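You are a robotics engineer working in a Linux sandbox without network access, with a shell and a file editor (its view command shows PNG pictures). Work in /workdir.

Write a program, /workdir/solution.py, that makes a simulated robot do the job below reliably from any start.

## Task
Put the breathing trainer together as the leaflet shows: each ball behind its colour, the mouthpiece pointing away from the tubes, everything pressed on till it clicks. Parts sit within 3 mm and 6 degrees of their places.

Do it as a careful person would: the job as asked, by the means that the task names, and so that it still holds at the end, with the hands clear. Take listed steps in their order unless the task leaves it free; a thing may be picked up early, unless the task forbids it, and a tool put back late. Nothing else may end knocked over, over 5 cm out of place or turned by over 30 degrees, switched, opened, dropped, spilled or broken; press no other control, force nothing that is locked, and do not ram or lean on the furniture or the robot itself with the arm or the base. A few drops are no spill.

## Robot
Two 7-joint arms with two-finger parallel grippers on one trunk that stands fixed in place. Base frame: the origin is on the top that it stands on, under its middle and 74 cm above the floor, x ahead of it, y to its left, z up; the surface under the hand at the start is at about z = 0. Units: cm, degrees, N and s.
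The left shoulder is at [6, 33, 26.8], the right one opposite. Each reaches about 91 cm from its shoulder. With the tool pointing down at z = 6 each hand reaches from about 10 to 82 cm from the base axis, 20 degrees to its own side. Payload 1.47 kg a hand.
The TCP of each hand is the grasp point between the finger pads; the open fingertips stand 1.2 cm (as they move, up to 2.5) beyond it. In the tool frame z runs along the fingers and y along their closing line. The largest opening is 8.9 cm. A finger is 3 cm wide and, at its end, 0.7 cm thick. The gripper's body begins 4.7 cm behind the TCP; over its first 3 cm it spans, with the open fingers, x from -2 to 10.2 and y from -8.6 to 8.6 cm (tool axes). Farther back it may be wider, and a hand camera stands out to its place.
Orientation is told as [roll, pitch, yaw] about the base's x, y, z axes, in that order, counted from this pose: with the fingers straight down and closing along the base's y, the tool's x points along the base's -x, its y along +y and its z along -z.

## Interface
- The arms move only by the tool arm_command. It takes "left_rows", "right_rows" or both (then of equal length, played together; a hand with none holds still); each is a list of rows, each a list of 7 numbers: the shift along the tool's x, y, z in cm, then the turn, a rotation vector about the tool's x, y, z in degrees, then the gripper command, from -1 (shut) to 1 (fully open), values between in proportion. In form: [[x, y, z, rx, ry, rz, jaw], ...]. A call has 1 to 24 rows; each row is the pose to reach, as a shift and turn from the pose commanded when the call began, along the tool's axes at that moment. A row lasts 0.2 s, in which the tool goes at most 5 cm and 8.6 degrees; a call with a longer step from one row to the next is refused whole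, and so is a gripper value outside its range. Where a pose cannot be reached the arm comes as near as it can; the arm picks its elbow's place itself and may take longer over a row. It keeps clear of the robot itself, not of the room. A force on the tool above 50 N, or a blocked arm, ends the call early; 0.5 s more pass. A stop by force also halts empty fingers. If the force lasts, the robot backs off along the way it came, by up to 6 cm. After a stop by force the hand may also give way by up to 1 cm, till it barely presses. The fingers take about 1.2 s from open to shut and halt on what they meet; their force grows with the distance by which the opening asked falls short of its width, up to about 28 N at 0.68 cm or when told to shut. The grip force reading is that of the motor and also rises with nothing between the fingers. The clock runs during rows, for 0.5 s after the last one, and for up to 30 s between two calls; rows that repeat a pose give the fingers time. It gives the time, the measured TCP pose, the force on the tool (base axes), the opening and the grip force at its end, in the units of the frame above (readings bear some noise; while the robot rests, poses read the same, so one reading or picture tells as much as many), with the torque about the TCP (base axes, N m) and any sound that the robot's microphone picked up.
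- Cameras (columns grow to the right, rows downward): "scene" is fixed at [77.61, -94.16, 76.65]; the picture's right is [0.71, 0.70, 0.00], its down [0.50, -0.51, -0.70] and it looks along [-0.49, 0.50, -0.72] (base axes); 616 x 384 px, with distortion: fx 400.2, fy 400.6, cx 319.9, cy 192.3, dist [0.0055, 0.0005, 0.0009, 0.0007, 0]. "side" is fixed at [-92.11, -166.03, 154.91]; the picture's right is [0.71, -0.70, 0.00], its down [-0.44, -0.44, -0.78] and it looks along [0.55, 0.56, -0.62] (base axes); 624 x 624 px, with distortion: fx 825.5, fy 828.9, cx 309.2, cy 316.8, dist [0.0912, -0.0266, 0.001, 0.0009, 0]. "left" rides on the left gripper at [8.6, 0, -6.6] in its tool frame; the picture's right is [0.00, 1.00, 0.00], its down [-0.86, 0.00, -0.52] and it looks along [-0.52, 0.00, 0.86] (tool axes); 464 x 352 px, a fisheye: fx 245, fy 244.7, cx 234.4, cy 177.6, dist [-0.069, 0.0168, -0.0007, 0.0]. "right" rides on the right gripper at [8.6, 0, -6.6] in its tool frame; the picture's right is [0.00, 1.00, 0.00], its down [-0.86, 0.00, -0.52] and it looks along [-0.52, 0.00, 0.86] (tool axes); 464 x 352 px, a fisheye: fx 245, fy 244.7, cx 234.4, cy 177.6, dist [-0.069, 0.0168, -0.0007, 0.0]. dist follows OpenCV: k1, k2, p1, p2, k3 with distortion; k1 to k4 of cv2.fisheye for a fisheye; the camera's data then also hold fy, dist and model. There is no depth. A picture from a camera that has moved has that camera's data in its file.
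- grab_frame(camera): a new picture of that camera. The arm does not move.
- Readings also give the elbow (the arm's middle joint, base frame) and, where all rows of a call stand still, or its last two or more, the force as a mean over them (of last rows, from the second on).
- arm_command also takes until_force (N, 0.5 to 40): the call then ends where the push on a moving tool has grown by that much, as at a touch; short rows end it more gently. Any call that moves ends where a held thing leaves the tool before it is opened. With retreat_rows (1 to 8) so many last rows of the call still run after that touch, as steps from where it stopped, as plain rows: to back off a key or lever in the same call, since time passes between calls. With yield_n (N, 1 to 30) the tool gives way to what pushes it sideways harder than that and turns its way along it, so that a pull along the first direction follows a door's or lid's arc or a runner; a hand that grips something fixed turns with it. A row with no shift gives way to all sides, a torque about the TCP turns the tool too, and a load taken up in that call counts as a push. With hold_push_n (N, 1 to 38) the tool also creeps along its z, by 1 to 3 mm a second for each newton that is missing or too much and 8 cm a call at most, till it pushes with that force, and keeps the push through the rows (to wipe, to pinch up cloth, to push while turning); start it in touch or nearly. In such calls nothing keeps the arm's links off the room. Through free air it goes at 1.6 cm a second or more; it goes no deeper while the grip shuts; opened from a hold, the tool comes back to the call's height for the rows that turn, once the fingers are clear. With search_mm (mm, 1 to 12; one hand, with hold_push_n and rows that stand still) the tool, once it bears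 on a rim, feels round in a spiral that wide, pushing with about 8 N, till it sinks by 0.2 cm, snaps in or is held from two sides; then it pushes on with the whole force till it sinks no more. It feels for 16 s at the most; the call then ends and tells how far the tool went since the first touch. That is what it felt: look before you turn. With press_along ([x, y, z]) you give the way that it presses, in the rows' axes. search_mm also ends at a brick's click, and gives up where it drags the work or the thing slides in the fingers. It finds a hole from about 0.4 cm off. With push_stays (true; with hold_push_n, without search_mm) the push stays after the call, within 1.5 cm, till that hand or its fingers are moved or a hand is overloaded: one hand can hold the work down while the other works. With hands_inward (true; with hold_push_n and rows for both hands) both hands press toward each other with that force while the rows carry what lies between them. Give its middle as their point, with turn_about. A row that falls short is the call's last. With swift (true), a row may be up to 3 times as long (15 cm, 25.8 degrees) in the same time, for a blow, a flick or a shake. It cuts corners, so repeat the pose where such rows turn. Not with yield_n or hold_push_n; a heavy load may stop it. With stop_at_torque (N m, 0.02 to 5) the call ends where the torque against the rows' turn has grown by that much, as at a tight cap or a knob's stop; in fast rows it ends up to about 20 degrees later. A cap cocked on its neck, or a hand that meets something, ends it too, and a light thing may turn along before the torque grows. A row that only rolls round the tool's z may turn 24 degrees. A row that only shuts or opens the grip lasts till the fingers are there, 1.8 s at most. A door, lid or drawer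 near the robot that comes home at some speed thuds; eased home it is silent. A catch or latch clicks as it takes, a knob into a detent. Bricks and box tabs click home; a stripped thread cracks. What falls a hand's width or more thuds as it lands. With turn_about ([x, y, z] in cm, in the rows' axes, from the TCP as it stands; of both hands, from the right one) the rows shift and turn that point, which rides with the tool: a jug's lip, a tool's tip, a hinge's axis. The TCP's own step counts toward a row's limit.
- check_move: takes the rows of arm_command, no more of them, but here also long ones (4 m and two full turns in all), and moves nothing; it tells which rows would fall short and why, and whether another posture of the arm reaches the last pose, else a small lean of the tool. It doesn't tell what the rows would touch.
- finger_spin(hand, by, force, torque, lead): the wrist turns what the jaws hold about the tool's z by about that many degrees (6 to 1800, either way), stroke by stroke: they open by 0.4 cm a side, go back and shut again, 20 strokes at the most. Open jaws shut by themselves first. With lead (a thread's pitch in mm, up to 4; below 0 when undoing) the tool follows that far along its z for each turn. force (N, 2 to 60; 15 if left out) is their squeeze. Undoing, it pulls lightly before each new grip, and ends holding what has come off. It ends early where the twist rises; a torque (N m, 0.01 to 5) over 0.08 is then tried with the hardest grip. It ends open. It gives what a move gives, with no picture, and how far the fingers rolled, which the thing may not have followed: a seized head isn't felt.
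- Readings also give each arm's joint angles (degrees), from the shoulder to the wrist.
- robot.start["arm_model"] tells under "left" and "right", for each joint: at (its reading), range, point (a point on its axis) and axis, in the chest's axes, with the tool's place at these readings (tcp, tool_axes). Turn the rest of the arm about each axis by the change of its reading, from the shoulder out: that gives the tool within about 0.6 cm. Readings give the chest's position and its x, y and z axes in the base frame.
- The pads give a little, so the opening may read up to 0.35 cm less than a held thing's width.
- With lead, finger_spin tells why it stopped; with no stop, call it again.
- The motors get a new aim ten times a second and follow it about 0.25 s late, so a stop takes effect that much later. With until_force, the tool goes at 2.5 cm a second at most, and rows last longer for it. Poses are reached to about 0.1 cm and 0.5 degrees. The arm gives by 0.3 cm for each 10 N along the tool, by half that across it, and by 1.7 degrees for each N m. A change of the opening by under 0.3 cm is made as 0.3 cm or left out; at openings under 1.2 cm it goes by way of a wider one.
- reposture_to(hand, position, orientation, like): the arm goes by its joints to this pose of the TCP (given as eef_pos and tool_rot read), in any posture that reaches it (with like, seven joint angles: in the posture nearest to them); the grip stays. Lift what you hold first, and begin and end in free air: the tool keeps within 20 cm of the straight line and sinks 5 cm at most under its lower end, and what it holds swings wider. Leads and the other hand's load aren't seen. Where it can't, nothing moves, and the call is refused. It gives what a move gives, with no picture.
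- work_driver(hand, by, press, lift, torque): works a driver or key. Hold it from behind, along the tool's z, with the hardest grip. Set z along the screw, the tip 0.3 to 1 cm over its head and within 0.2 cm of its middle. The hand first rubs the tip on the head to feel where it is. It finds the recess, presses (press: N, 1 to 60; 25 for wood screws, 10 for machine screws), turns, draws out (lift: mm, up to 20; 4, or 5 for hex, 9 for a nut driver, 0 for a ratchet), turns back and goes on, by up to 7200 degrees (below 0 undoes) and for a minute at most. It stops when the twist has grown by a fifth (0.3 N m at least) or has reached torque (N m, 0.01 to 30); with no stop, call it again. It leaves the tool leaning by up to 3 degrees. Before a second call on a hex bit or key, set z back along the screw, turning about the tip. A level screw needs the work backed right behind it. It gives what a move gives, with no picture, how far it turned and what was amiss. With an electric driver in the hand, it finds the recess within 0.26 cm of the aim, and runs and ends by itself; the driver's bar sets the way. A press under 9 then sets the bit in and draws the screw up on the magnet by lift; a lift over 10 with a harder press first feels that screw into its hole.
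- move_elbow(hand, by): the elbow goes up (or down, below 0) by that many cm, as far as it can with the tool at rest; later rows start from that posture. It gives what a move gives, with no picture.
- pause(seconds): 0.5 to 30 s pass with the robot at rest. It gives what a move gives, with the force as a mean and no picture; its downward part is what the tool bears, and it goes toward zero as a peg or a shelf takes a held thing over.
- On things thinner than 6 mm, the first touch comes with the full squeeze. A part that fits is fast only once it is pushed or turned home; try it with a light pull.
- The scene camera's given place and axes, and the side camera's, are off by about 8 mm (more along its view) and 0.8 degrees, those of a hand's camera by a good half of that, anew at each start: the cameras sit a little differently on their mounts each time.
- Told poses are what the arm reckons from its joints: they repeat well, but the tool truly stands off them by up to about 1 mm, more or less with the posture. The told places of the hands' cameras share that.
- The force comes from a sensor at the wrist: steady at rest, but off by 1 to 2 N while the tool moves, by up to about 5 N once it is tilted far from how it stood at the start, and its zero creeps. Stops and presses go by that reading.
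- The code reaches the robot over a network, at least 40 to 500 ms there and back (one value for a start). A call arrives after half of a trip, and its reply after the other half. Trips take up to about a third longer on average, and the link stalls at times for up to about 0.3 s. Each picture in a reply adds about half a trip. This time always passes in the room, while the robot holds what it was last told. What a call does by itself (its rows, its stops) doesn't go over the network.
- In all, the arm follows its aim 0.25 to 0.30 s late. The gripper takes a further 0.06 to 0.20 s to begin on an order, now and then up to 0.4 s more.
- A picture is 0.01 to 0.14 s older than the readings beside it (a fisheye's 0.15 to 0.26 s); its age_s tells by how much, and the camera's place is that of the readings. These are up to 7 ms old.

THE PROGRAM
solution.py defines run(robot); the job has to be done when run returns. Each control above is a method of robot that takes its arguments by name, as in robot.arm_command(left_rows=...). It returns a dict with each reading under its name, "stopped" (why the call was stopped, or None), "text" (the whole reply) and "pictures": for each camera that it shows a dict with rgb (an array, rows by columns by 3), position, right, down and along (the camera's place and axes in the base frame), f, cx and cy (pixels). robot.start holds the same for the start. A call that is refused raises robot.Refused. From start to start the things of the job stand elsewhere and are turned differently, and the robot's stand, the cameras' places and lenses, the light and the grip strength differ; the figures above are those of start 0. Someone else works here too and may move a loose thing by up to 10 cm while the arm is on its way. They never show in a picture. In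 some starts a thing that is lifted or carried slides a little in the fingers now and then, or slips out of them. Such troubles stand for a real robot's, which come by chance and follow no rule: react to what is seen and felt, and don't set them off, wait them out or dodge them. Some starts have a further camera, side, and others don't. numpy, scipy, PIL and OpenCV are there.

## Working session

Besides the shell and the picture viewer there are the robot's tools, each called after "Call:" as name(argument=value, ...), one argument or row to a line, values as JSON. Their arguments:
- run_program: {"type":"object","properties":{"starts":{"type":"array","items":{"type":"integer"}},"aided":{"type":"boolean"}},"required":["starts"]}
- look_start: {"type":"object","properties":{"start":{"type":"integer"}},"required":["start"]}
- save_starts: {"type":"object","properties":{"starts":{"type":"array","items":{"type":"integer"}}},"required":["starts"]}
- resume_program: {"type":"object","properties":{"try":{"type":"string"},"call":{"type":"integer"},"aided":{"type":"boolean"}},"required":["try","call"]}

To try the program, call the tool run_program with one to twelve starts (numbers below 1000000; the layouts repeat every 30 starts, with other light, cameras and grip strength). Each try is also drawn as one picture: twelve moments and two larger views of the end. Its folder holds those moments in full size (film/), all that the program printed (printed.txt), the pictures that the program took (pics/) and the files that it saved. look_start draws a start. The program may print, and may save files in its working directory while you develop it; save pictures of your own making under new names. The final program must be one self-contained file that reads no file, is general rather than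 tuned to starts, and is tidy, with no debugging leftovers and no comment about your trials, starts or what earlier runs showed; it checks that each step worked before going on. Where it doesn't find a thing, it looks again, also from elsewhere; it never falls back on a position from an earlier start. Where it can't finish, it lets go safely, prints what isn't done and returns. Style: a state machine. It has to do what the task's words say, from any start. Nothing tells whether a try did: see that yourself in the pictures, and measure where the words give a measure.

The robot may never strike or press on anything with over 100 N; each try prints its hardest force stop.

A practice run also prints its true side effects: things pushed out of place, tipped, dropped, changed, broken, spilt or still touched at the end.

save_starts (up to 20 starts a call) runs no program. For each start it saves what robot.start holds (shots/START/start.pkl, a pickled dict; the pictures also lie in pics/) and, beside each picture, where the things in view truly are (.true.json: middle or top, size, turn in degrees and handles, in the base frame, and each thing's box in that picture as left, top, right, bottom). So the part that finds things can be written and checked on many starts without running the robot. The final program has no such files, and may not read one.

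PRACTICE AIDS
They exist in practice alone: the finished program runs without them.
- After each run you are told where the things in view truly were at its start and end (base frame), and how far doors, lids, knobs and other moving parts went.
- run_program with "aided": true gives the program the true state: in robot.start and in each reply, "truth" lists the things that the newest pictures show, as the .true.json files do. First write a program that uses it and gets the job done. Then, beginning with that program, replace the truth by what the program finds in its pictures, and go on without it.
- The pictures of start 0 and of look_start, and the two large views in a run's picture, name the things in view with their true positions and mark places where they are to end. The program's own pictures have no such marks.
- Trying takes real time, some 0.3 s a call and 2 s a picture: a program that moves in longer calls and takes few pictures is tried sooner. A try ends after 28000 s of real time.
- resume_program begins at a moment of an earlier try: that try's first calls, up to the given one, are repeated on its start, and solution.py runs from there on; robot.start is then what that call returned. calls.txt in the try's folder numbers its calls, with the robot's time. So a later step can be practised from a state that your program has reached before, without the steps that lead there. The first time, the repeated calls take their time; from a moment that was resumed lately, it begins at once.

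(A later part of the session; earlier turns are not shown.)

```bash
cd /workdir && cat src/d_vision.py src/e_parts.py
```

```text
# ---------------------------------------------------------------- pictures and fitting shapes to them

# How to get a channel from a white-balanced picture, the least step at an edge, and the least value inside it.
Channel = namedtuple("Channel", "formula step inside", defaults=(-np.inf,))
CHANNELS = {
    "blue": Channel(lambda r, g, b: b - r, 0.10, 0.15),
    "tint": Channel(lambda r, g, b: (b - r).clip(-0.02, 0.16), 0.025),
    "ink": Channel(lambda r, g, b: 0.85 * b - 1.15 * r, 0.035),
    "shade": Channel(lambda r, g, b: -(r + g) / 2, 0.06),
    "red": Channel(lambda r, g, b: r - g - 1.5 * (g - b).clip(0), 0.10, 0.15),
    "orange": Channel(lambda r, g, b: np.minimum(2 * (r - g) - (g - b).clip(0), 2.5 * (g - b)), 0.10, 0.12),
    "yellow": Channel(lambda r, g, b: np.minimum(g - b - 0.6 * (r - g).clip(0), r - b), 0.07, 0.10),
    "green": Channel(lambda r, g, b: g - np.maximum(r, b), 0.06, 0.08),
    "paint": Channel(lambda r, g, b: np.maximum(r, g) - b, 0.12),
    "band": Channel(lambda r, g, b: g - r, 0.04),
    "white": Channel(lambda r, g, b: np.minimum(np.minimum(r, g), b), 0.10),
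    "dark": Channel(lambda r, g, b: -b, 0.12),
}
SEEN_THROUGH_TUBES = ("ink", "shade", "red", "yellow", "green")
LOST_AGAINST_BLUE = ("tint", "ink")


class Lens:
    """What is learnt about the hand camera: its true seat on the mount, and its colour cast."""

    def __init__(self, start):
        self.mount = inv(tool_pose(start, "right")) @ told_camera(start["pictures"]["right"])
        self.offset = np.eye(4)
        self.cast = np.ones(3)


def told_camera(picture):
    axes = np.c_[picture["right"], picture["down"], picture["along"]]
    return pose(picture["position"], Rotation.from_matrix(axes).as_matrix())


class View:
    """A picture of the hand camera. Its blockers are the (pose, body) pairs of the hand."""

    def __init__(self, picture, lens, gap):
        self.picture, self.lens = picture, lens
        self.told = told_camera(picture)
        self.tool = self.told @ inv(lens.mount)
        self.blockers = [(self.tool, body) for body in hand_bodies(round(gap, 1))]
        lit = ndimage.binary_opening(picture["rgb"].max(axis=2) < 22, iterations=3, border_value=1) == 0
        self.usable = ndimage.binary_erosion(lit, iterations=5).astype(np.float32)
        self.channels = {}

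    @property
    def camera(self):
        return self.told @ self.lens.offset

    def channel(self, name):
        key = name, *self.lens.cast
        if key not in self.channels:
            rgb = (self.picture["rgb"] / self.lens.cast).astype(np.float32)
            rgb /= np.median(rgb[self.usable > 0].mean(axis=1))
            self.channels[key] = CHANNELS[name].formula(*rgb.transpose(2, 0, 1))
        return self.channels[key]

    def pixels(self, points, camera=None):
        x, y, z = np.moveaxis(apply(inv(self.camera if camera is None else camera), points), -1, 0)
        aside = np.hypot(x, y) + 1e-9
        angle = np.minimum(np.arctan2(aside, z), 1.6)
        scale = angle * np.polyval([*self.picture["dist"][::-1], 1], angle ** 2) / aside
        return np.stack([self.picture["f"] * x * scale + self.picture["cx"],
                         self.picture["fy"] * y * scale + self.picture["cy"]], axis=-1)

    def shows(self, pixels):
        return read(self.usable, pixels) > 0.99


def read(image, pixels):
    """An image's values at some places between its pixels; 0 outside."""
    places = np.moveaxis(pixels, -1, 0)[::-1]
    return ndimage.map_coordinates(image, places, order=1, prefilter=False)


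class Body:
    """A convex piece of a thing. With a channel, its outline is an edge to look for."""

    ridge = False

    def __init__(self, cloud, channel=None, clear=False):
        hull = ConvexHull(np.vstack(cloud))
        self.channel, self.clear = channel, clear
        self.planes = np.unique(hull.equations.round(5), axis=0)
        self.centre = hull.points[hull.vertices].mean(axis=0)
        self.size = norm(hull.points - self.centre, axis=1).max()
        face, corner = np.nonzero(hull.neighbors > np.arange(len(hull.neighbors))[:, None])
        self.faces = hull.equations[face], hull.equations[hull.neighbors[face, corner]]
        self.ends = [hull.points[hull.simplices[face, (corner + k) % 3]] for k in (1, 2)]

    def edges(self, eye):
        """The two ends and the outward direction of each piece of the outline."""
        on_outline = (self.faces[0] @ np.r_[eye, 1] > 0) != (self.faces[1] @ np.r_[eye, 1] > 0)
        first, second = (ends[on_outline] for ends in self.ends)
        outward = unit(np.cross(second - first, first - eye))
        return first, second, outward * np.sign(((first - self.centre) * outward).sum(axis=1))[:, None]

    def met_at(self, eye, points, grown):
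        """Where the rays from the eye to some points enter the body: 1 at the point, infinite if never."""
        rays = points - eye
        result = np.full(len(points), np.inf)
        near = norm(np.cross(unit(rays), self.centre - eye), axis=1) < self.size + 2 * abs(grown)
        if near.any():
            slope = rays[near] @ self.planes[:, :3].T + 1e-12
            crossing = (grown - self.planes @ np.r_[eye, 1]) / slope
            enter = np.where(slope < 0, crossing, -np.inf).max(axis=1)
            leave = np.where(slope > 0, crossing, np.inf).min(axis=1)
            result[near] = np.where((enter < leave) & (leave > 0), enter, np.inf)
        return result


class Ring:
    """A loop on a thing: the rim of a flat "spot", a band's "top" or "bottom", a thin "line" or its near "arc"."""

    def __init__(self, style, channel, points):
        self.channel, self.ridge = channel, style in ("line", "arc")
        self.centre, self.points = points.mean(axis=0), points
        radial = unit(points - self.centre)
        axial = unit(np.cross(np.roll(radial, 1, axis=0), radial))
        self.outward = {"top": axial, "bottom": -axial}.get(style, radial)
        self.facing = {"spot": axial, "line": None}.get(style, radial)

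    def edges(self, eye):
        seen = slice(None) if self.facing is None else (unit(eye - self.points) * self.facing).sum(axis=1) > 0.2
        return self.points[seen], np.roll(self.points, 1, axis=0)[seen], self.outward[seen]


def corners(xs, ys, zs):
    return np.array([(x, y, z) for x in xs for y in ys for z in zs], float)


@lru_cache(maxsize=None)
def hand_bodies(gap):
    half, tip = gap / 2, tip_reach(gap)
    width = (-PAD_HALF_WIDTH, PAD_HALF_WIDTH)
    bodies = [Body([corners((-2.2, 2.2), (-5, 5), (-4.7, -9))])]
    for side in (1, -1):
        root = corners(width, (side * half, side * (half + 1.8)), (tip - 3.8,))
        bodies.append(Body([root, corners(width, (side * half, side * (half + 0.8)), (tip,))]))
        bodies.append(Body([root, corners(width, (side * 0.8, side * (4.9 + 0.81 * half)), (-3.2 - 0.67 * half, -8))]))
    return bodies


def unblocked(eye, points, blockers, channel=None, grown=0.15):
    """Which points are neither hidden by a blocker nor seen against one that looks alike."""
    free = np.ones(len(points), bool)
    for frame, body in blockers:
        blends = channel and (body.channel == channel or body.channel == "blue" and channel in LOST_AGAINST_BLUE)
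        if blends or not (body.clear and channel in SEEN_THROUGH_TUBES):
            to_body = inv(frame)
            met = body.met_at(apply(to_body, eye), apply(to_body, points), grown)
            free &= met > (1e9 if blends else 1 - 2 * abs(grown) / norm(points - eye, axis=1))
    return free


def bodies_at(frame, shape):
    return [(frame, piece) for piece in shape if isinstance(piece, Body)]


def edge_points(piece, shape, eye, spacing):
    """Points on a piece's edge as seen from the eye, a given angle apart, with the ways along and out."""
    first, second, outward = piece.edges(eye)
    if not len(first):
        return first, second, outward
    lengths = np.r_[0, norm(unit(first - eye) - unit(second - eye), axis=1).cumsum()]
    count = int(np.clip(lengths[-1] / spacing, 10, 120))
    along = np.interp((np.arange(count) + 0.5) / count * lengths[-1], lengths, np.arange(len(lengths)))
    index = along.astype(int)
    direction = second[index] - first[index]
    points = first[index] + direction * (along - index)[:, None]
    own = [pair for pair in bodies_at(np.eye(4), shape) if pair[1] is not piece]
    keep = unblocked(eye, points, own, piece.channel, -0.04 if isinstance(piece, Ring) else 0.03)
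    return points[keep], unit(direction)[keep], outward[index][keep]


def edge_samples(piece, shape, frame, view, blockers):
    """Points on a piece's edge that the view shows: in the thing's frame, in the picture, and their normals."""
    eye = view.camera[:3, 3]
    points, direction, outward = edge_points(piece, shape, apply(inv(frame), eye), 0.01)
    here, ahead, outside = view.pixels(apply(frame, [points, points + 0.01 * direction, points + 0.01 * outward]))
    normals = unit((ahead - here)[:, ::-1] * (1, -1))
    normals *= np.where(((outside - here) * normals).sum(axis=1) < 0, -1, 1)[:, None]
    keep = view.shows(here) & unblocked(eye, apply(frame, points), view.blockers + blockers, piece.channel)
    return points[keep], here[keep], normals[keep]


def edge_offsets(view, piece, pixels, normals, span):
    """How far along each normal the edge lies in the picture; NaN where there is none."""
    steps = np.arange(-span - 4, span + 4.1, 0.5)
    profiles = read(view.channel(piece.channel), pixels[:, None] + normals[:, None] * steps[:, None])
    if piece.ridge:
        smooth = ndimage.gaussian_filter1d(profiles, 1.8, axis=1, mode="nearest")
        flanks = np.roll(smooth, 7, axis=1), np.roll(smooth, -7, axis=1)
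        is_line = smooth - np.maximum(*flanks) > 0.3 * (smooth - np.minimum(*flanks))
        response = (smooth - sum(flanks) / 2) * np.where(ndimage.maximum_filter1d(is_line, 3, axis=1), 1.5, 0)
    else:
        response = -ndimage.gaussian_filter1d(profiles, 1.6, axis=1, order=1, mode="nearest") * 5
    before, middle, after = response[:, 7:-9], response[:, 8:-8], response[:, 9:-7]
    peaks = (middle >= before) & (middle > after) & (middle > CHANNELS[piece.channel].step)
    peaks &= profiles[:, 4:-12] > CHANNELS[piece.channel].inside
    best = np.argmax(peaks * middle * (1 - 0.6 * (steps[8:-8] / span) ** 2), axis=1)
    before, middle, after, found = (a[np.arange(len(best)), best] for a in (before, middle, after, peaks))
    fraction = 0.25 * (before - after) / np.minimum(before - 2 * middle + after, -1e-9)
    return np.where(found, steps[8:-8][best] + fraction, np.nan)


def small_move(values):
    return pose(values[:3], rot_vector(values[3:]))


# score: the share of the expected edges that were found in place; seen: how many points were tried.
Fit = namedtuple("Fit", "pose score seen")


def fit_shape(shape, guess, views, freedom, blockers=(), spans=(8, 4, 2), pivot=None, calibrate=False):
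    """Moves a shape till its edges lie on those in the views.

    freedom tells how far it is expected to shift along and turn about the pivot's axes.
    With calibrate, the camera's seat on its mount is corrected as well.
    """
    if pivot is None:
        pivot = pose(apply(guess, shape[0].centre))
    lens = views[0].lens
    spread = np.r_[freedom, np.array([0.4, 0.4, 0.4, 0.5, 0.5, 0.5]) * calibrate]
    scales = np.diag(spread)[:, spread > 0]
    values, first_offset = np.zeros(scales.shape[1]), lens.offset

    def poses(values):
        change = scales @ values
        return pivot @ small_move(change[:6]) @ inv(pivot) @ guess, first_offset @ small_move(change[6:])

    def misses(values):
        frame, offset = poses(values)
        return np.concatenate([((view.pixels(apply(frame, points), view.told @ offset) - found) * normals).sum(axis=1)
                               for view, points, found, normals in matches])

    for span in spans:
        frame, matches, owners = poses(values)[0], [], []
        for view in views:
            parts = []
            for number, piece in enumerate(shape):
                if piece.channel:
                    points, pixels, normals = edge_samples(piece, shape, frame, view, list(blockers))
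                    if len(points):
                        offsets = edge_offsets(view, piece, pixels, normals, span)
                        parts.append((points, pixels + normals * offsets[:, None], normals))
                        owners += [number] * len(points)
            if parts:
                matches.append((view, *map(np.vstack, zip(*parts))))
        if len(owners) < 8:
            return Fit(guess, 0.0, 0)
        for _ in range(3):
            miss = misses(values)
            slopes = np.nan_to_num([(misses(values + 1e-3 * e) - miss) * 1e3 for e in np.eye(len(values))]).T
            miss = np.nan_to_num(miss)
            weighted = slopes.T / (1 + (4 * miss / span) ** 2)
            values = values - np.linalg.solve(weighted @ slopes + np.eye(len(values)), weighted @ miss + values)
        lens.offset = poses(values)[1]
    ranges = np.concatenate([norm(apply(frame, points) - view.camera[:3, 3], axis=1) for view, points, _, _ in matches])
    hits = np.bincount(owners, np.nan_to_num(abs(misses(values)), nan=9) < np.maximum(1.0, 20 / ranges))
    tried = np.bincount(owners).clip(1e-9)
    score = np.exp(np.average(np.log(0.15 + hits / tried), weights=np.sqrt(tried))) - 0.15
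    return Fit(poses(values)[0], score, len(owners))


class Grid:
    """Square cells over a part of the table."""

    def __init__(self, low, high, cell):
        self.cell = cell
        self.x, self.y = np.meshgrid(np.arange(low[0], high[0], cell), np.arange(low[1], high[1], cell), indexing="ij")

    def points(self, z=0.0):
        return np.dstack([self.x, self.y, np.full(self.x.shape, z)])

    def project(self, view, image, z):
        """An image laid on the level plane at a height, and how well the view shows each cell."""
        points, eye = self.points(z), view.camera[:3, 3]
        pixels = view.pixels(points)
        shown = view.shows(pixels)
        shown[shown] = unblocked(eye, points[shown], view.blockers)
        return read(image, pixels), shown * (30 / norm(points - eye, axis=2)) ** 4

    def contrast(self, image, inner, outers, enough):
        """For a stencil at each cell: the share of its inner points that stand out from their outer ones."""
        steps = np.round(np.array([inner, *outers]) / self.cell).astype(int)
        edge, (rows, columns) = abs(steps).max(), image.shape
        padded = np.pad(image, edge, mode="edge")
        total = np.zeros(image.shape, np.float32)
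        for group in steps.transpose(1, 0, 2) + edge:
            inside, *outside = (padded[i:i + rows, j:j + columns] for i, j in group)
            total += (inside - np.maximum(outside[0], outside[-1])).clip(-enough / 4, enough)
        return total / (enough * len(inner))

    def peaks(self, scores, count, least):
        """The (x, y, layer) of the highest separate peaks in a stack of score maps."""
        best = scores.max(axis=0)
        rows, columns = np.nonzero((best == ndimage.maximum_filter(best, int(3 / self.cell))) & (best > least))
        order = np.argsort(-best[rows, columns])[:count]
        return [(self.x[i, j], self.y[i, j], scores[:, i, j].argmax()) for i, j in zip(rows[order], columns[order])]


def likely_poses(shape, rest, floor, views, low, high):
    """Poses at which the pictures, laid on a level plane, show the outline that the shape has from above."""
    piece = shape[0]
    eye = apply(inv(rest.pose), 100 * UP)
    edges = [edge_points(other, shape, eye, 0.003) for other in shape if other.channel == piece.channel]
    points, _, outward = (np.vstack(arrays) for arrays in zip(*edges))
    chosen = np.linspace(0, len(points) - 1, min(len(points), 24)).astype(int)
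    points, outward = apply(rest.pose, points[chosen]), unit(outward[chosen] @ rest.pose[:2, :3].T)
    depths = (0, -0.3, 0.3) if piece.ridge else (-0.6, 1.2)
    grid = Grid(low, high, 0.12 if piece.ridge else 0.35)
    stencil = np.array([points[:, :2] + depth * outward for depth in depths])
    yaws = np.arange(0, rest.period, 10 if rest.period == 180 else 20) if rest.period else [0]
    scores, weights = np.zeros((len(yaws), *grid.x.shape)), 0.03
    for view in views:
        image, weight = grid.project(view, view.channel(piece.channel), floor + np.median(points[:, 2]))
        if weight.max() > 0.05:
            weights = weights + weight
            for layer, yaw in zip(scores, yaws):
                inner, *outers = stencil @ rot_z(yaw)[:2, :2].T
                layer += weight * grid.contrast(image, inner, outers, 2 * CHANNELS[piece.channel].step)
    turns = (0, 180) if rest.period == 180 else (0,)
    return [level(x, y, floor, yaws[layer] + turn) @ rest.pose
            for x, y, layer in grid.peaks(scores / weights, 6 if piece.ridge else 4, 0.25) for turn in turns]


# ---------------------------------------------------------------- the parts

# A way to lie: the pose on the table, the turn after which it looks the same, the heights of the surfaces
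# to look on, and what shows of the part then, if that is not its shape.
Rest = namedtuple("Rest", "pose period floors shape", defaults=((0.0,), None))
# A way to be held. closing is None for any diameter; sink is how far the fingertips pass the point;
# rolls tells that the part's turn about its own axis matters, and that the pads do not fix it.
Grip = namedtuple("Grip", "point closing width sink rolls", defaults=(False,))
# least_score: what a fit must reach to be believed; form: "round", "ball" or None;
# entry: how deep the part goes into its seat; force: what it takes to make it click;
# held_shape: what shows of it between the fingers, if that is not its shape.
Kind = namedtuple("Kind", "name shape solids rests least_score grips form entry force held_shape",
                  defaults=((), None, 0.0, 0.0, None))

COLOURS = ("red", "yellow", "green")
SOCKETS = ((-4.9, 2.4), (-1.1, 2.4), (2.7, 2.4))
DOTS = ((-4.9, -0.2), (-1.11, -0.2), (2.28, -0.2))
DOT_TOP = 1.67
PORT = (4.8, -3.0)
POST = (5.7, 2.4)
PEGS = tuple(product((-6.0, 0.0, 6.0), (-4.0, 4.0)))
PLATE_TOP = 1.46
TRAY_TOP = 0.65
FLOORS = np.array([0.0, TRAY_TOP, PLATE_TOP])
ALONG_X, ALONG_Y, ALONG_Z = np.eye(3)


def drum(*levels):
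    """The rings of a round body, from (radius, height) pairs."""
    return [circle(radius, z) for radius, z in levels]


def dome(radius, z, height, angles):
    return [(radius * np.cos(angle), z + height * np.sin(angle)) for angle in np.radians(angles)]


def oval(half_width, half_height, distance):
    """A ring of the mouthpiece's spout."""
    return apply(pose((0, 0, 2.03), rot_vector((82, 0, 0))), circle(1, distance) * (half_width, half_height, 1))


def tipped(angle, centre, height):
    """A pose tipped about y, with a point of the part at that height over the origin."""
    return pose((0, 0, height), rot_y(angle)) @ pose(-np.array(centre))


BASE = Kind(
    "base",
    [Body([corners((-7.54, 7.54), (-5.34, 5.34), (0.45, PLATE_TOP))], "blue"),
     Body([corners((-0.75, 0.75), (-1.25, 1.25), (PLATE_TOP, 13.03)) + (*POST, 0)], "blue"),
     Body([circle(0.5, z, *POST) for z in (13.0, 13.7)], "blue"),
     Ring("spot", "dark", circle(0.91, 2.7, *PORT)),
     *(Ring("spot", "paint", circle(0.42, DOT_TOP, *dot)) for dot in DOTS)],
    [box(15.2, 10.8, 0, 1.5), box(11.2, 3.6, 0, 2.1, *SOCKETS[1]), cylinder(1.35, 0, 2.7, *PORT),
     box(1.6, 2.7, 0, 13.7, *POST)],
    [Rest(level(), 180)], 0.55, [Grip((*POST, 10.5), ALONG_Y, 2.6, 1.5)])
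TRAY = Kind(
    "tray", [Body([corners((-9, 9), (-7, 7), (0, TRAY_TOP))], "white")], [box(18, 14, 0, 0.6)],
    [Rest(level(), 180)], 0.45)
TUBE = Kind(
    "tube",
    [Body(drum((1.35, 0), (1.35, 11.5)), "tint", clear=True), Ring("line", "ink", circle(1.42, 10.42)),
     Ring("arc", "ink", circle(1.42, 1.08))],
    [cylinder(1.4, 0, 11.5)],
    [Rest(level(), 0, (TRAY_TOP, 0.0), [Ring("line", "ink", circle(1.42, 10.42))]), Rest(tipped(90, (0, 0, 5.75), 1.4), 180)],
    0.42,
    [Grip((0, 0, 10.5), None, 2.8, 2.2), Grip((0, 0, 9.5), None, 2.8, 0.5)], "round", 0.65, 17,
    [Ring("line", "shade", circle(1.42, 10.42)), Ring("arc", "shade", circle(1.42, 1.08))])
BALLS = {colour: Kind(
    colour + " ball", [Body(drum(*dome(1.02, 0, 1.02, np.arange(-82.5, 90, 15))), colour)],
    [cylinder(1.05, -1.05, 1.05)], [Rest(level(z=1.05), 0, (TRAY_TOP, 0.0))], 0.6,
    [Grip((0, 0, 0), None, 2.1, 0.6)], "ball") for colour in COLOURS}
COVER = Kind(
    "cover", [Body([corners((-7.07, 7.07), (-1.96, 1.96), (0, 1.8))], "blue"), Ring("spot", "white", circle(0.82, 1.8, POST[0]))],
    [box(14.2, 4, 0, 1.8)], [Rest(level(), 180)], 0.6,
    [Grip((0, 0, 0.9), ALONG_Y, 4.0, 0.6)], None, 0.65, 21)
FILTER = Kind(
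    "filter",
    [Body(drum((1.86, 1.45), (1.86, 2.72)), "white"), Body(drum((0.87, 0), (0.87, 1.5)), "white"),
     Body(drum((0.74, 2.7), (0.74, 3.85))), Ring("bottom", "band", circle(1.86, 1.8)), Ring("top", "band", circle(1.86, 2.2)),
     Ring("spot", "dark", circle(0.52, 3.85))],
    [cylinder(1.9, 1.3, 2.6), cylinder(0.86, 0, 3.85)],
    [Rest(level(), 0), Rest(tipped(52, (0, 0, 1.92), 1.86), 360)], 0.5,
    [Grip((0, 0, 1.92), None, 3.8, 1.0)], "round", 1.1, 17)
MOUTHPIECE = Kind(
    "mouthpiece",
    [Body(drum((1.22, 0), *dome(1.22, 2.4, 0.69, (0, 20, 40, 60, 80))), "orange"),
     Body([oval(1.07, 0.54, 0.3), oval(0.95, 0.44, 3.15)], "orange"),
     Body([oval(1.1, 0.59, 3.15), oval(1.1, 0.59, 3.35)], "orange"), Ring("spot", "shade", oval(0.83, 0.33, 3.35))],
    [cylinder(1.25, 0, 3.1), box(2.2, 3.4, 1.5, 3.05, 0, -1.7)],
    [Rest(level(), 360), *(Rest(tipped(angle, (0, -1.05, 1.55), 1.25), 360) for angle in (-94, 94))], 0.5,
    [Grip((0, 0, 1.5), ALONG_X, 2.5, 1.0, True), Grip((0, -1.05, 2.2), ALONG_Y, 4.6, 0.6),
     Grip((0, 0, 1.5), ALONG_Z, 3.1, 0.6)], None, 1.0, 12)


class Step:
    """A step of the leaflet: a part's seat in the base's frame, and the pose at which it is let go."""

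    def __init__(self, name, kind, seat, drop=0.0):
        self.name, self.kind, self.seat, self.release = name, kind, seat, shifted(seat, UP * drop)


def leaflet_steps(colours):
    """The steps in their order, given the colours of the dots in front of the sockets."""
    return [
        *(Step(f"tube behind the {colour} dot", TUBE, level(*socket, 1.65)) for colour, socket in zip(colours, SOCKETS)),
        *(Step(f"{colour} ball", BALLS[colour], level(*socket, 2.7), 11.5) for colour, socket in zip(colours, SOCKETS)),
        Step("cover", COVER, level(0, POST[1], 12.5)),
        Step("filter", FILTER, level(*PORT, 1.55)),
        Step("mouthpiece", MOUTHPIECE, level(*PORT, 4.4))]
```

```bash
cd /workdir && cat src/f_scene.py
```

```text
# ---------------------------------------------------------------- what is on the table

TABLE_AREA = ((-6.0, -96.0), (72.0, 36.0))
SURE_TABLE = ((12.0, -48.0), (42.0, -2.0))
TALLEST = 14.5
LEAFLET_WIDTH = 42.0
LEAFLET_TILT = 30.3
LEAFLET_LENGTH = 31.0
UNKNOWN_LEAFLET = box(60, 160, 0, 27, 72, -30)
ON_FLOOR = np.array([1.0, 1.0, 0, 0, 0, 10])
NEAR_FLOOR = ON_FLOOR + (0, 0, 0.4, 0, 0, 0)
ACROSS_SIGHT = unit(np.cross(ALONG_Y, -CAMERA[:3, 3]))


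def colour_cast(views):
    """The table's colour as the camera renders it; the pictures are divided by it."""
    cells = Grid(*SURE_TABLE, 1.0).points().reshape(-1, 3)
    samples = []
    for view in views:
        pixels = view.pixels(cells)
        pixels = pixels[view.shows(pixels) & unblocked(view.camera[:3, 3], cells, view.blockers)].astype(int)
        samples.append(view.picture["rgb"][pixels[:, 1], pixels[:, 0]] + 1.0)
    colours = np.vstack(samples)
    return np.median(colours / colours.mean(axis=1, keepdims=True), axis=0)


def bare_table(grid, views):
    """The cells that some view shows as part of the table's wide, even top."""
    (x0, y0), (x1, y1) = SURE_TABLE
    seeds = (grid.x > x0) & (grid.x < x1) & (grid.y > y0) & (grid.y < y1)
    bare, patches = np.zeros(seeds.shape, bool), []
    for view in views:
        shades = np.log(view.picture["rgb"] + 8.0).transpose(2, 0, 1)
        even = np.max([ndimage.gaussian_gradient_magnitude(shade, 1.3) for shade in shades], axis=0) < 0.016
        even &= abs(view.channel("blue")) < 0.12
        labels = ndimage.label(ndimage.binary_opening(even, iterations=2))[0]
        labels, weight = grid.project(view, labels.astype(np.float32), 0.0)
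        patches.append(np.where((weight > 0.04) & (labels == labels.round()), labels, 0).astype(int))
    for labels in patches * 2:
        votes = np.bincount(labels[seeds | bare], minlength=labels.max() + 1)
        votes[0] = 0
        bare |= (votes > max(0.25 * votes.max(), 40))[labels]
    return bare


def leaflet_solid(grid, bare):
    """The leaflet, found as a long straight border of the bare table, or None.

    The solid runs on to the left, where other stands may be.
    """
    along = np.linspace(-0.5, 0.5, 21) * (LEAFLET_WIDTH - 2)
    end = LEAFLET_WIDTH / 2
    inner = [(x, y) for x in (0, 1, 5) for y in along]
    outer = [(x, y) for x in (-1, -2, -2) for y in along]
    for side in (1, -1):
        inner += [(x, side * (end - 1.5)) for x in range(1, 8)]
        outer += [(x, side * (end + 2)) for x in range(1, 8)]
    yaws = np.arange(-24, 25, 2)
    scores = np.array([grid.contrast(1.0 - bare, inner @ turn.T, [outer @ turn.T], 1.0)
                       for turn in rot_z(yaws)[:, :2, :2]])
    for x, y, layer in grid.peaks(scores * (grid.x > 33) * (grid.x < 58), 1, 0.5):
        sheet = level(x, y, 0, yaws[layer]) @ pose(turn=rot_y(LEAFLET_TILT))
        return put(sheet, [box(12, LEAFLET_WIDTH + 42, 0, LEAFLET_LENGTH, 6, 20)])[0]
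    return None


def rest_of(kind, frame):
    return min(kind.rests, key=lambda rest: norm(rest.pose[2, :3] - frame[2, :3]))


def settled(kind, frame):
    """A pose, moved up or down to rest on the nearest floor."""
    floors = FLOORS[:1] if kind is BASE or kind is TRAY else FLOORS
    gaps = rest_of(kind, frame).pose[2, 3] + floors - frame[2, 3]
    return shifted(frame, UP * gaps[np.argmin(abs(gaps))])


class Thing:
    def __init__(self, kind, frame):
        self.kind, self.pose = kind, frame
        self.is_sure = False

    @property
    def centre(self):
        return apply(self.pose, self.kind.shape[0].centre)

    def count_in(self, things):
        """How many of some things are of this one's kind and at its place."""
        return sum(other.kind is self.kind and norm(other.centre - self.centre) < 2.6 for other in things)


class Scene:
    """Where things are, as far as that is known. Seated parts ride on the base."""

    def __init__(self):
        self.grid = Grid(*TABLE_AREA, 0.75)
        self.bare = np.zeros(self.grid.x.shape, bool)
        self.leaflet = UNKNOWN_LEAFLET
        self.loose = []
        self.seated = []
        self.last_seen = {}
        self.missed = []

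    def of_kind(self, kind):
        return [thing for thing in self.loose if thing.kind is kind]

    def things(self, *without):
        things = [thing for thing in self.loose if thing not in without]
        return things + [Thing(step.kind, base.pose @ step.seat)
                         for base in things if base.kind is BASE for step in self.seated]

    def solids(self, *without):
        return ROBOT_SOLIDS + [self.leaflet] + [
            solid for thing in self.things(*without) for solid in put(thing.pose, thing.kind.solids)]

    def overhead(self):
        """The obstacles for moves that pass over everything on the table, wherever it may be by now."""
        return Obstacles(ROBOT_SOLIDS + [self.leaflet, box(300, 300, -5, TALLEST)])

    def blockers(self, *without):
        return [pair for thing in self.things(*without) if thing.kind is not TRAY
                for pair in bodies_at(thing.pose, thing.kind.shape)]

    def add(self, thing):
        """Notes a thing; the table under it counts as bare for when it has gone."""
        self.loose.append(thing)
        self.bare |= Obstacles(put(thing.pose, thing.kind.solids)).distance(self.grid.points(0.5)) < 2.5

    def forget(self, thing):
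        self.loose.remove(thing)
        if thing.is_sure or thing.kind.name not in self.last_seen:
            self.last_seen[thing.kind.name] = thing.centre

    def clearance(self, without):
        """For each cell: how far it is from anything that stands on the table, and from the table's edge."""
        to_unknown = ndimage.distance_transform_edt(np.pad(self.bare, 1))[1:-1, 1:-1] * self.grid.cell
        return np.minimum(to_unknown, Obstacles(self.solids(without)).distance(self.grid.points(0.5)))

    def map_table(self, views):
        self.bare = bare_table(self.grid, views)
        self.leaflet = leaflet_solid(self.grid, self.bare) or UNKNOWN_LEAFLET

    def fit(self, thing, views, spans):
        """Fits a thing to the views nearest to it; it may shift on its floor and turn about the vertical.

        Two or more views also tell which floor that is.
        """
        kind, rest = thing.kind, rest_of(thing.kind, thing.pose)
        shape, spins = rest.shape or kind.shape, (1, 1, 1, 1, 1, rest.period > 0)
        nearest = sorted(views, key=lambda view: apart(view.camera, thing.pose))[:3]
        blockers = [pair for pair in self.blockers() if pair[0] is not thing.pose]
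        if len(views) == 1 and kind is not BASE:
            return fit_shape(shape, thing.pose, nearest, ON_FLOOR * spins, blockers, spans)
        free = fit_shape(shape, thing.pose, nearest, NEAR_FLOOR * spins, blockers, spans)
        if not believable(kind, free, 0.6):
            return free
        resting = fit_shape(shape, settled(kind, free.pose), nearest, ON_FLOOR * spins, blockers, spans[-2:])
        return free._replace(pose=resting.pose)

    def track(self, thing, views):
        """Corrects a thing's pose by the views; False if the last of them does not show it there."""
        fit = self.fit(thing, views[-1:], (10, 5, 2))
        if not believable(thing.kind, fit, 0.85):
            return False
        if len(views) > 1:
            joint = self.fit(thing, views, (6, 3, 2))
            fit = joint if joint.score > 0.75 * fit.score else fit
        thing.pose, thing.is_sure = fit.pose, True
        return True

    def has_room(self, thing):
        """Whether a thing can be at its pose without reaching into another."""
        others = Obstacles(self.solids(*self.of_kind(TRAY)))
        inner = skin(put(thing.pose, thing.kind.solids))
        return others.distance(inner + (thing.centre - inner) * 0.2).min() > -0.2

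    def on_pegs(self, views):
        """Fits of a tube on each of the tray's pegs, by the view that shows it best."""
        return [max((self.fit(Thing(TUBE, tray.pose @ level(*peg, TRAY_TOP)), [view], (6, 4, 2)) for view in views),
                    key=lambda fit: fit.score * (fit.seen >= 20)) for tray in self.of_kind(TRAY) for peg in PEGS]

    def spot(self, kind, views, area):
        """The things of a kind that the views show and that are not noted yet, the likeliest first."""
        fits = [self.fit(Thing(kind, guess), views, (6, 4, 2)) for rest in kind.rests for floor in rest.floors
                for guess in likely_poses(rest.shape or kind.shape, rest, floor, views, *area)]
        fits = (self.on_pegs(views) if kind is TUBE else []) + sorted(fits, key=lambda fit: -fit.score)
        found = []
        for fit in fits:
            thing = Thing(kind, fit.pose)
            if not thing.count_in(self.things() + found) and thing.count_in(self.missed) < 2 and self.has_room(thing):
                if believable(kind, fit):
                    found.append(thing)
                elif believable(kind, fit, 0.6) and kind is not TUBE:
                    self.last_seen.setdefault(kind.name, thing.centre)
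        return found

    def update(self, views, area, wanted):
        """Brings an area up to date: forgets what has gone, and looks for what is missing of each kind."""
        for kind, count in wanted if views else ():
            for thing in self.of_kind(kind):
                if (area[0] < thing.centre[:2]).all() and (thing.centre[:2] < area[1]).all():
                    fit = self.fit(thing, views, (6, 4, 2))
                    if fit.seen > 60 and fit.score < kind.least_score / 2:
                        self.forget(thing)
            missing = count - len(self.of_kind(kind))
            for thing in self.spot(kind, views, area)[:missing] if missing > 0 else ():
                self.add(thing)

    def misfit(self, step, views):
        """How a seated part lies in the views: the fit, and its shift and turn from the seat."""
        seat = self.of_kind(BASE)[0].pose @ step.seat
        blockers = [pair for pair in self.blockers() if not np.allclose(pair[0], seat)]
        turns = np.multiply((2, 2, 0 if step.kind.form else 4), step.kind.form != "ball")
        fit = fit_shape(step.kind.shape, seat, views, (0.2, 0.2, 0.3, *turns), blockers, (5, 3, 2))
        return fit, step_between(seat, fit.pose)


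def believable(kind, fit, strictness=1.0):
    return fit.score > kind.least_score * strictness and fit.seen >= 20


class Hold:
    """How a part sits in the fingers: its pose in the tool's frame.

    The camera sees it a little off that pose. This bias is learnt from a first view, before the part is lifted.
    """

    def __init__(self, route, frame, view, blockers):
        self.kind, self.grip, self.pose, self.bias = route.kind, route.grip, frame, np.eye(4)
        self.shape = self.kind.held_shape or self.kind.shape
        first = self._fit(view, blockers, (0.3, 0.2, 0.3, 1, 1, 0 if self.kind.form else 1))
        self.first_score = first.score
        if believable(self.kind, first):
            self.bias = first.pose @ inv(frame)
        self.first_match = self._match(view, blockers) or 1.0

    def _match(self, view, blockers):
        """The share of the part's edges that are still in their place in the picture; None if they are hidden."""
        frame, hits = view.tool @ self.bias @ self.pose, []
        for piece in self.shape[:1] if self.kind is TUBE else self.shape:
            _, pixels, normals = edge_samples(piece, self.shape, frame, view, blockers)
            if piece.channel and len(pixels):
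                hits += list(abs(edge_offsets(view, piece, pixels, normals, 3)) < 1.2)
        return np.mean(hits) if len(hits) > 10 else None

    def _fit(self, view, blockers, freedom, slide=np.eye(4), spans=(6, 3, 2)):
        middle = view.tool @ pose(apply(self.bias @ self.pose, self.grip.point))
        guess = middle @ slide @ inv(middle) @ view.tool @ self.bias @ self.pose
        pivot = middle @ pose(turn=rot_y(bearing(self.pose[(2, 0), 2])))
        turns = self.kind.form != "ball"
        fit = fit_shape(self.shape, guess, [view], np.multiply(freedom, (1, 1, 1, turns, turns, turns)),
                        blockers, spans, pivot)
        return fit._replace(pose=inv(view.tool) @ fit.pose)

    def update(self, view, blockers):
        """Follows a slide between the pads, if the view clearly shows one."""
        match = self._match(view, blockers)
        if match is None or match > self.first_match * (0.4 if self.kind is TUBE else 0.8):
            return
        freedom = (0.15, 0, 0.15, 0, 1.5, 3 * self.grip.rolls)
        best = self._fit(view, blockers, freedom, spans=(10, 5, 2))
        if best.seen >= 20 and best.score < 0.7 * self.first_score:
            for far, tip in product((0, -0.5, 0.5, -1, 1, -1.5, 1.5), (0, -10, 10, -22, 22)):
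                fit = self._fit(view, blockers, freedom, pose(far * ACROSS_SIGHT, rot_y(tip)), (10, 5, 2))
                if believable(self.kind, fit) and fit.score > max(best.score + 0.05, 0.8 * self.first_score):
                    best = fit
        frame, marks = inv(self.bias) @ best.pose, [(0, 0, 0), self.grip.point, self.shape[-1].centre]
        if believable(self.kind, best) and norm(apply(frame, marks) - apply(self.pose, marks), axis=1).max() > 0.15:
            self.pose = frame
```

```bash
cd /workdir && cat src/g_plan.py
```

```text
# ---------------------------------------------------------------- planning

WAY_ROOM = 2.0
LEANS = (0, 11, -11, 22, -22, 31, -31, 40, -40, -52, -58)
MOST_LEAN = 62
MOST_SLIDE = 0.9
OPENING = 1.6
RELEASE = 1.0
SLACK = 0.2
ENTERED = 0.3


def room_at(joints, balls, obstacles):
    tool = link_poses(joints)[7]
    return min(hand_room([tool], balls, obstacles)[0], arm_room(joints, balls, obstacles))


def swing_is_clear(start, end, balls, obstacles):
    """Whether the straight way in joint space stays near the straight line and clear of everything."""
    postures = np.linspace(start, end, int(abs(end - start).max() / 4) + 4)
    tools = np.array([link_poses(joints)[7] for joints in postures])
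    track = tools[:, :3, 3]
    if norm(track - np.linspace(track[0], track[-1], len(track)), axis=1).max() > 17:
        return False
    if track[:, 2].min() < min(track[0, 2], track[-1, 2]) - 3:
        return False
    room = np.minimum(hand_room(tools, balls, obstacles), [arm_room(q, balls, obstacles) for q in postures])
    return room.min() > min(WAY_ROOM, room[0], room[-1]) - 0.2


def way_stations(start, goal, spares):
    """Postures to go by when the direct swing is not clear: some plain ones, and spare ones strewn round them."""
    def above(joints):
        return posture(shifted(link_poses(joints)[7], 10 * UP))

    def raised(joints):
        heading = bearing(link_poses(joints)[7][:3, 3] - SHOULDER)
        return np.r_[heading, RAISED_JOINTS, np.clip(joints[6] + heading - joints[0] - joints[2], -160, 160)]

    first, last = raised(start), raised(goal)
    plain = [q for q in (above(goal), last, (first + last) / 2, first, above(start)) if q is not None]
    chance = np.random.default_rng(spares)
    strewn = chance.choice([start, goal, *plain], spares) + chance.normal(0, (18, 14, 0, 14, 8, 14, 25), (spares, 7))
    return plain + list(strewn.clip(JOINT_LOW + 8, JOINT_HIGH - 8))


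def find_way(start, goal, stations, is_clear):
    """The fewest stations, and then the goal, with a clear swing to each from the one before; empty if none."""
    ways = [[start]]
    for way in ways:
        if is_clear(way[-1], goal):
            return way[1:] + [goal]
        reached = [is_clear(way[-1], station) for station in stations]
        ways += [way + [station] for station in compress(stations, reached)]
        stations = list(compress(stations, np.logical_not(reached)))
    return []


def travel(arm, goal, balls, obstacles):
    """Swings the arm to a posture, by as few stations as keep it clear."""
    refused = []

    def is_clear(start, end):
        untried = all(abs(np.r_[start, end] - swing).max() > 4 for swing in refused)
        return untried and swing_is_clear(start, end, balls, obstacles)

    for spares in (0, 0, 40, 120):
        stations = [q for q in way_stations(arm.joints, goal, spares) if room_at(q, balls, obstacles) > 1.5]
        for station in find_way(arm.joints, goal, stations, is_clear):
            if not arm.swing(station):
                refused.append(np.r_[arm.joints, station])
                break
            if station is goal:
                return
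    raise NoWay("there is no clear way for the arm")


def view_pose(target, heading, distance, slant):
    """The tool pose from which the camera sees a point, clear above the fingers in its picture."""
    turn = tool_turn(heading, slant - 23)
    eye = target + rot_z(heading) @ rot_y(slant) @ UP * distance
    return pose(eye - turn @ CAMERA[:3, 3], turn)


def view_posture(target, heading, distance, slant, balls, obstacles):
    """A clear posture for looking at a point from about that heading, or None."""
    options = []
    for farther in (0, 5, 10):
        for aside in range(-180, 180, 15):
            joints = posture(view_pose(target, heading + aside, distance + farther, slant))
            if joints is not None and room_at(joints, balls, obstacles) > 1.5:
                options.append((abs(aside) / 40 + farther / 4 + strain(joints), joints))
    return min(options, key=lambda option: option[0])[1] if options else None


# A visit: the hand swings to the hover posture, goes straight down to the tool pose, and comes back up.
# part is the pose of the part that is taken or left there.
Visit = namedtuple("Visit", "tool part hover cost")
Route = namedtuple("Route", "kind grip pick place cost")
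Plan = namedtuple("Plan", "thing route to_seat")


def slides(lean, sink, height):
    """How far off the pads' middle to take a point so that their low corner stays less than a height under it."""
    if not lean:
        return 0.0, 0.6, -0.6
    angle = np.radians(abs(lean))
    least = max(PAD_HALF_WIDTH + (sink * np.cos(angle) - height) / np.sin(angle), 0)
    return [-np.sign(lean) * slide for slide in (least, least + 0.4) if slide < MOST_SLIDE]


def grasps(kind, frame):
    """(cost, grip, tool pose) for each way to take a part with a level closing line, the plainest first."""
    options, bottom = [], max(skin(put(frame, kind.solids))[:, 2].min(), 0)
    for rank, grip in enumerate(kind.grips):
        closing = np.cross(frame[:3, 2], UP) if grip.closing is None else frame[:3, :3] @ grip.closing
        if abs(closing[2]) > 0.2:
            continue
        headings = np.arange(0, 360, 15) if norm(closing) < 0.2 else bearing(closing) + np.array([90, -90])
        contact = apply(frame, grip.point)
        for lean in LEANS:
            for heading, slide in product(headings, slides(lean, grip.sink, contact[2] - bottom - 0.16)):
                tool = pose(contact, tool_turn(heading, lean)) @ pose((slide, 0, grip.sink - tip_reach(grip.width)))
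                options.append((rank + abs(lean) / 25 + 1.5 * abs(slide), grip, tool))
    return sorted(options, key=lambda option: option[0])


def laden(gap, kind, hold):
    """Balls that fill the hand together with what it holds."""
    points = skin(put(hold, kind.solids))
    return np.vstack([hand_balls(gap), np.c_[points, np.zeros(len(points)), np.full(len(points), 0.2)]])


def rise_for(tool, balls, height):
    """How far a tool must rise for the hand and its load to pass over that height."""
    return height + 1.5 - (apply(tool, balls[:, :3])[:, 2] - balls[:, 3]).min()


def carry_height(kind):
    return 3.5 if kind.name == BASE.name else TALLEST


def plan_visit(tool, kind, frame, grip, opening, obstacles, slack=0.0):
    """The visit to a tool pose, or None if the hand or the arm lacks more room for it than the slack."""
    fingers = np.vstack([hand_balls(grip.width), hand_balls(grip.width + opening)])
    if between(tool[:3, 2], -UP) > MOST_LEAN or hand_room([tool], fingers, obstacles)[0] < -slack:
        return None
    rise = max(rise_for(tool, laden(grip.width, kind, inv(tool) @ frame), carry_height(kind)),
               rise_for(tool, fingers, TALLEST), 3.5)
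    postures = [posture(shifted(tool, UP * z)) for z in (-0.5, rise / 2, rise)]
    if any(joints is None for joints in postures) or abs(np.diff(postures, axis=0)).max() > 45:
        return None
    room = min(hand_room([shifted(tool, UP * z) for z in np.linspace(0, rise, 9)], fingers, obstacles).min(),
               *(arm_room(joints, fingers, obstacles) for joints in postures))
    if room < -slack:
        return None
    return Visit(tool, frame, postures[-1], strain(np.array(postures)).max() + 2 * max(1 - room, 0) ** 2)


def like_poses(kind, goal, hold):
    """The poses in which a held part fills the same place as at the goal."""
    spins = range(0, 360, 15)
    if kind.form == "ball":
        return [pose(goal[:3, 3], tool_turn(spin, lean) @ hold[:3, :3]) for spin in spins for lean in LEANS[:3]]
    return [goal @ level(yaw=spin) for spin in spins] if kind.form == "round" else [goal]


def shun(tool, failed):
    """The extra cost of a tool pose that is like some that have failed."""
    return 3 * sum(norm(step_between(tool, other) * (3, 3, 3, 1, 1, 1)) < 25 for other in failed)


def plan_place(kind, grip, hold, goal, obstacles, slack=0.0, failed=()):
    """The best visit that brings a held part to a goal, or None."""
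    visits = (plan_visit(frame @ inv(hold), kind, frame, grip, RELEASE, obstacles, slack)
              for frame in like_poses(kind, goal, hold))
    return cheapest(visit._replace(cost=visit.cost + (between(visit.tool[:3, 2], -UP) / 30) ** 2
                                   + shun(visit.tool, failed)) for visit in visits if visit)


def plan_picks(kind, frame, obstacles, failed=()):
    """The best pick for each different hold, as routes without a place. Picks like the failed ones are shunned."""
    best = {}
    for cost, grip, tool in grasps(kind, frame):
        first_column = {"ball": 3, "round": 2}.get(kind.form, 0)
        likeness = (grip.width, *(inv(tool) @ frame)[:3, first_column:].round(1).flat)
        pick = plan_visit(tool, kind, frame, grip, OPENING, obstacles)
        if pick:
            cost += pick.cost + shun(tool, failed)
            if likeness not in best or cost < best[likeness].cost:
                best[likeness] = Route(kind, grip, pick, None, cost)
    return sorted(best.values(), key=lambda route: route.cost)


def plan_route(picks, goal, obstacles):
    """The best way to go on from one of the picks to a goal, or None."""
    best = None
    for route in picks:
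        if best and route.cost >= best.cost:
            break
        place = plan_place(route.kind, route.grip, inv(route.pick.tool) @ route.pick.part, goal, obstacles)
        if place and (not best or route.cost + place.cost < best.cost):
            best = route._replace(place=place, cost=route.cost + place.cost)
    return best


def can_grip(kind, frame, opening, obstacles):
    return any(plan_visit(tool, kind, frame, grip, opening, obstacles) for _, grip, tool in grasps(kind, frame))


def free_poses(scene, kind, near, without=None):
    """Upright poses on bare table for a part, the handiest first."""
    grid, clearance = scene.grid, scene.clearance(without)
    outline = skin(kind.solids)
    upright = level(z=-outline[:, 2].min())
    outline = np.unique(outline[:, :2].round(), axis=0)
    spots = grid.points()[::4, ::4, :2][clearance[::4, ::4] > 3]
    handiness = (abs(norm(spots - SHOULDER[:2], axis=1) - 30) / 8 + norm(spots - near[:2], axis=1) / 15
                 + (18 - spots[:, 0]).clip(0) / 6)
    options = []
    for yaw in (0,) if kind.form else range(0, 360, 30):
        cells = (spots[:, None] + outline @ rot_z(yaw)[:2, :2].T - TABLE_AREA[0]) / grid.cell
        room = read(clearance, cells[..., ::-1]).min(axis=1)
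        costs = handiness + (5 - room).clip(0) / 1.5
        options += [(cost, *spot, yaw) for cost, spot in zip(costs[room > 1], spots[room > 1])]
    return [level(x, y, 0, yaw) @ upright for _, x, y, yaw in sorted(options)]


def plan_parking(scene, hold, near):
    """The visit that puts a held part down on some bare table."""
    obstacles = Obstacles(scene.solids())
    for spot in free_poses(scene, hold.kind, near)[:96]:
        visit = plan_place(hold.kind, hold.grip, hold.pose, spot, obstacles, SLACK)
        if visit:
            return visit
    return None


def plan_push(kind, frame, obstacles):
    """The visit that sets the shut fingertips on the top of a part, or None."""
    top = apply(frame, UP * skin(kind.solids)[:, 2].max())
    tools = (pose(top + UP * (0.6 + 0.015 * lean), tool_turn(heading, lean)) @ level(z=-tip_reach(0))
             for lean in (0, 11, 22, 31) for heading in range(0, 360, 15))
    visits = (plan_visit(tool, kind, frame, Grip(None, None, 0.0, 0.0), 0.0, obstacles) for tool in tools)
    return cheapest(visit._replace(cost=visit.cost + between(visit.tool[:3, 2], -UP) / 8) for visit in visits if visit)


def plan_regrasp(scene, thing, picks, goal):
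    """The route to a spot from which a new hold can bring a part to the goal, or a step nearer to that."""
    kind, obstacles = thing.kind, Obstacles(scene.solids(thing))
    spots = free_poses(scene, kind, thing.centre, thing)[:12 if kind.form else 96]

    def ways_to_stand(picks, spots):
        for spot in spots:
            route = plan_route(picks, spot, obstacles)
            onward = route and plan_route(plan_picks(kind, spot, obstacles), goal, obstacles)
            if onward:
                yield route._replace(cost=route.cost + onward.cost)

    def ways_to_turn():
        for spot, turn in zip(spots, cycle((0, 90, 180, 270) if kind.form else (0,))):
            lying = level(*spot[:2, 3], 0, bearing(spot[:3, 0]) + turn) @ shifted(thing.pose, thing.centre * (-1, -1, 0))
            route = plan_route(picks, lying, obstacles)
            onward = route and cheapest(ways_to_stand(plan_picks(kind, lying, obstacles), spots[:12]), 2)
            if onward:
                yield route._replace(cost=route.cost + onward.cost)

    return cheapest(ways_to_stand(picks, spots), 6) or cheapest(ways_to_turn(), 5)


def cheapest(options, count=None):
    return min(islice(options, count), key=lambda option: option.cost, default=None)


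def assembly(steps):
    """The base and the parts of some steps, as one part."""
    solids = BASE.solids + [solid for step in steps for solid in put(step.seat, step.kind.solids)]
    covered = [step for step in steps if step.kind is COVER]
    grips = [grip._replace(point=apply(step.seat, grip.point)) for step in covered for grip in COVER.grips]
    return BASE._replace(solids=solids, grips=grips or BASE.grips)


def is_roomy(scene, frame, steps, margin):
    """Whether the hand has room for all steps that are left, with the base at this pose."""
    fixed = [solid._replace(radius=solid.radius + margin) for solid in ROBOT_SOLIDS + [scene.leaflet]]
    return all(can_grip(step.kind._replace(grips=step.kind.grips[:1]), frame @ step.release, RELEASE,
                        Obstacles(fixed + put(frame, assembly(steps[:number]).solids)))
               for number, step in reversed(list(enumerate(steps))) if number >= len(scene.seated))


def plan_base_move(scene, base, thing, steps, failed):
    """The route that brings the base to where the rest of the job, and the next part, can be got at."""
    kind, obstacles, bystanders = assembly(scene.seated), Obstacles(scene.solids(base)), scene.solids(base, thing)
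    picks = plan_picks(kind, base.pose, obstacles, failed)
    for spot in free_poses(scene, kind, base.centre, base)[:300]:
        route = plan_route(picks, spot, obstacles)
        if route and is_roomy(scene, spot, steps, 2.5) and can_grip(
                thing.kind, thing.pose, OPENING, Obstacles(bystanders + put(spot, kind.solids))):
            return route
    return None


def plan_next(scene, thing, steps, failed):
    """What to move next, by which route, and whether that ends in the part's seat; None if nothing helps."""
    base = scene.of_kind(BASE)[0]
    goal = base.pose @ steps[len(scene.seated)].release
    obstacles = Obstacles(scene.solids(thing))
    picks = plan_picks(thing.kind, thing.pose, obstacles, failed)
    if not (picks and is_roomy(scene, base.pose, steps, 1.0)):
        route = plan_base_move(scene, base, thing, steps, failed)
        if route:
            return Plan(base, route, False)
    route = plan_route(picks, goal, obstacles)
    if not route or between(route.place.tool[:3, 2], -UP) > 40:
        detour = plan_regrasp(scene, thing, picks, goal)
        if detour and not (route and thing.pose[2, 2] > 0.95):
            return Plan(thing, detour, False)
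    return route and Plan(thing, route, True)


# A touch on a seat's rim: where the part was, how high it stood, and the way toward the opening that was felt.
Probe = namedtuple("Probe", "place height toward")


def next_probe(probes):
    """Where the seat's opening most likely is, as a level step from where it was seen."""
    cells = Grid((-0.8, -0.8), (0.81, 0.81), 0.02).points()[..., :2]
    belief = (1 + (norm(cells, axis=2) / 0.25) ** 2) ** -2
    for probe in probes:
        dip = max(other.height for other in probes) - probe.height
        distance = norm(cells - probe.place, axis=2)
        if dip < ENTERED:
            belief *= 1.02 - np.exp(-(distance / 0.09) ** 4)
            belief *= np.exp(0.7 * unit(cells - probe.place) @ probe.toward / max(norm(probe.toward), 1))
        if dip > 0.08:
            belief *= 0.2 + np.exp(-(distance / 0.2) ** 2)
    return cells.reshape(-1, 2)[ndimage.gaussian_filter(belief, 3).argmax()]
```

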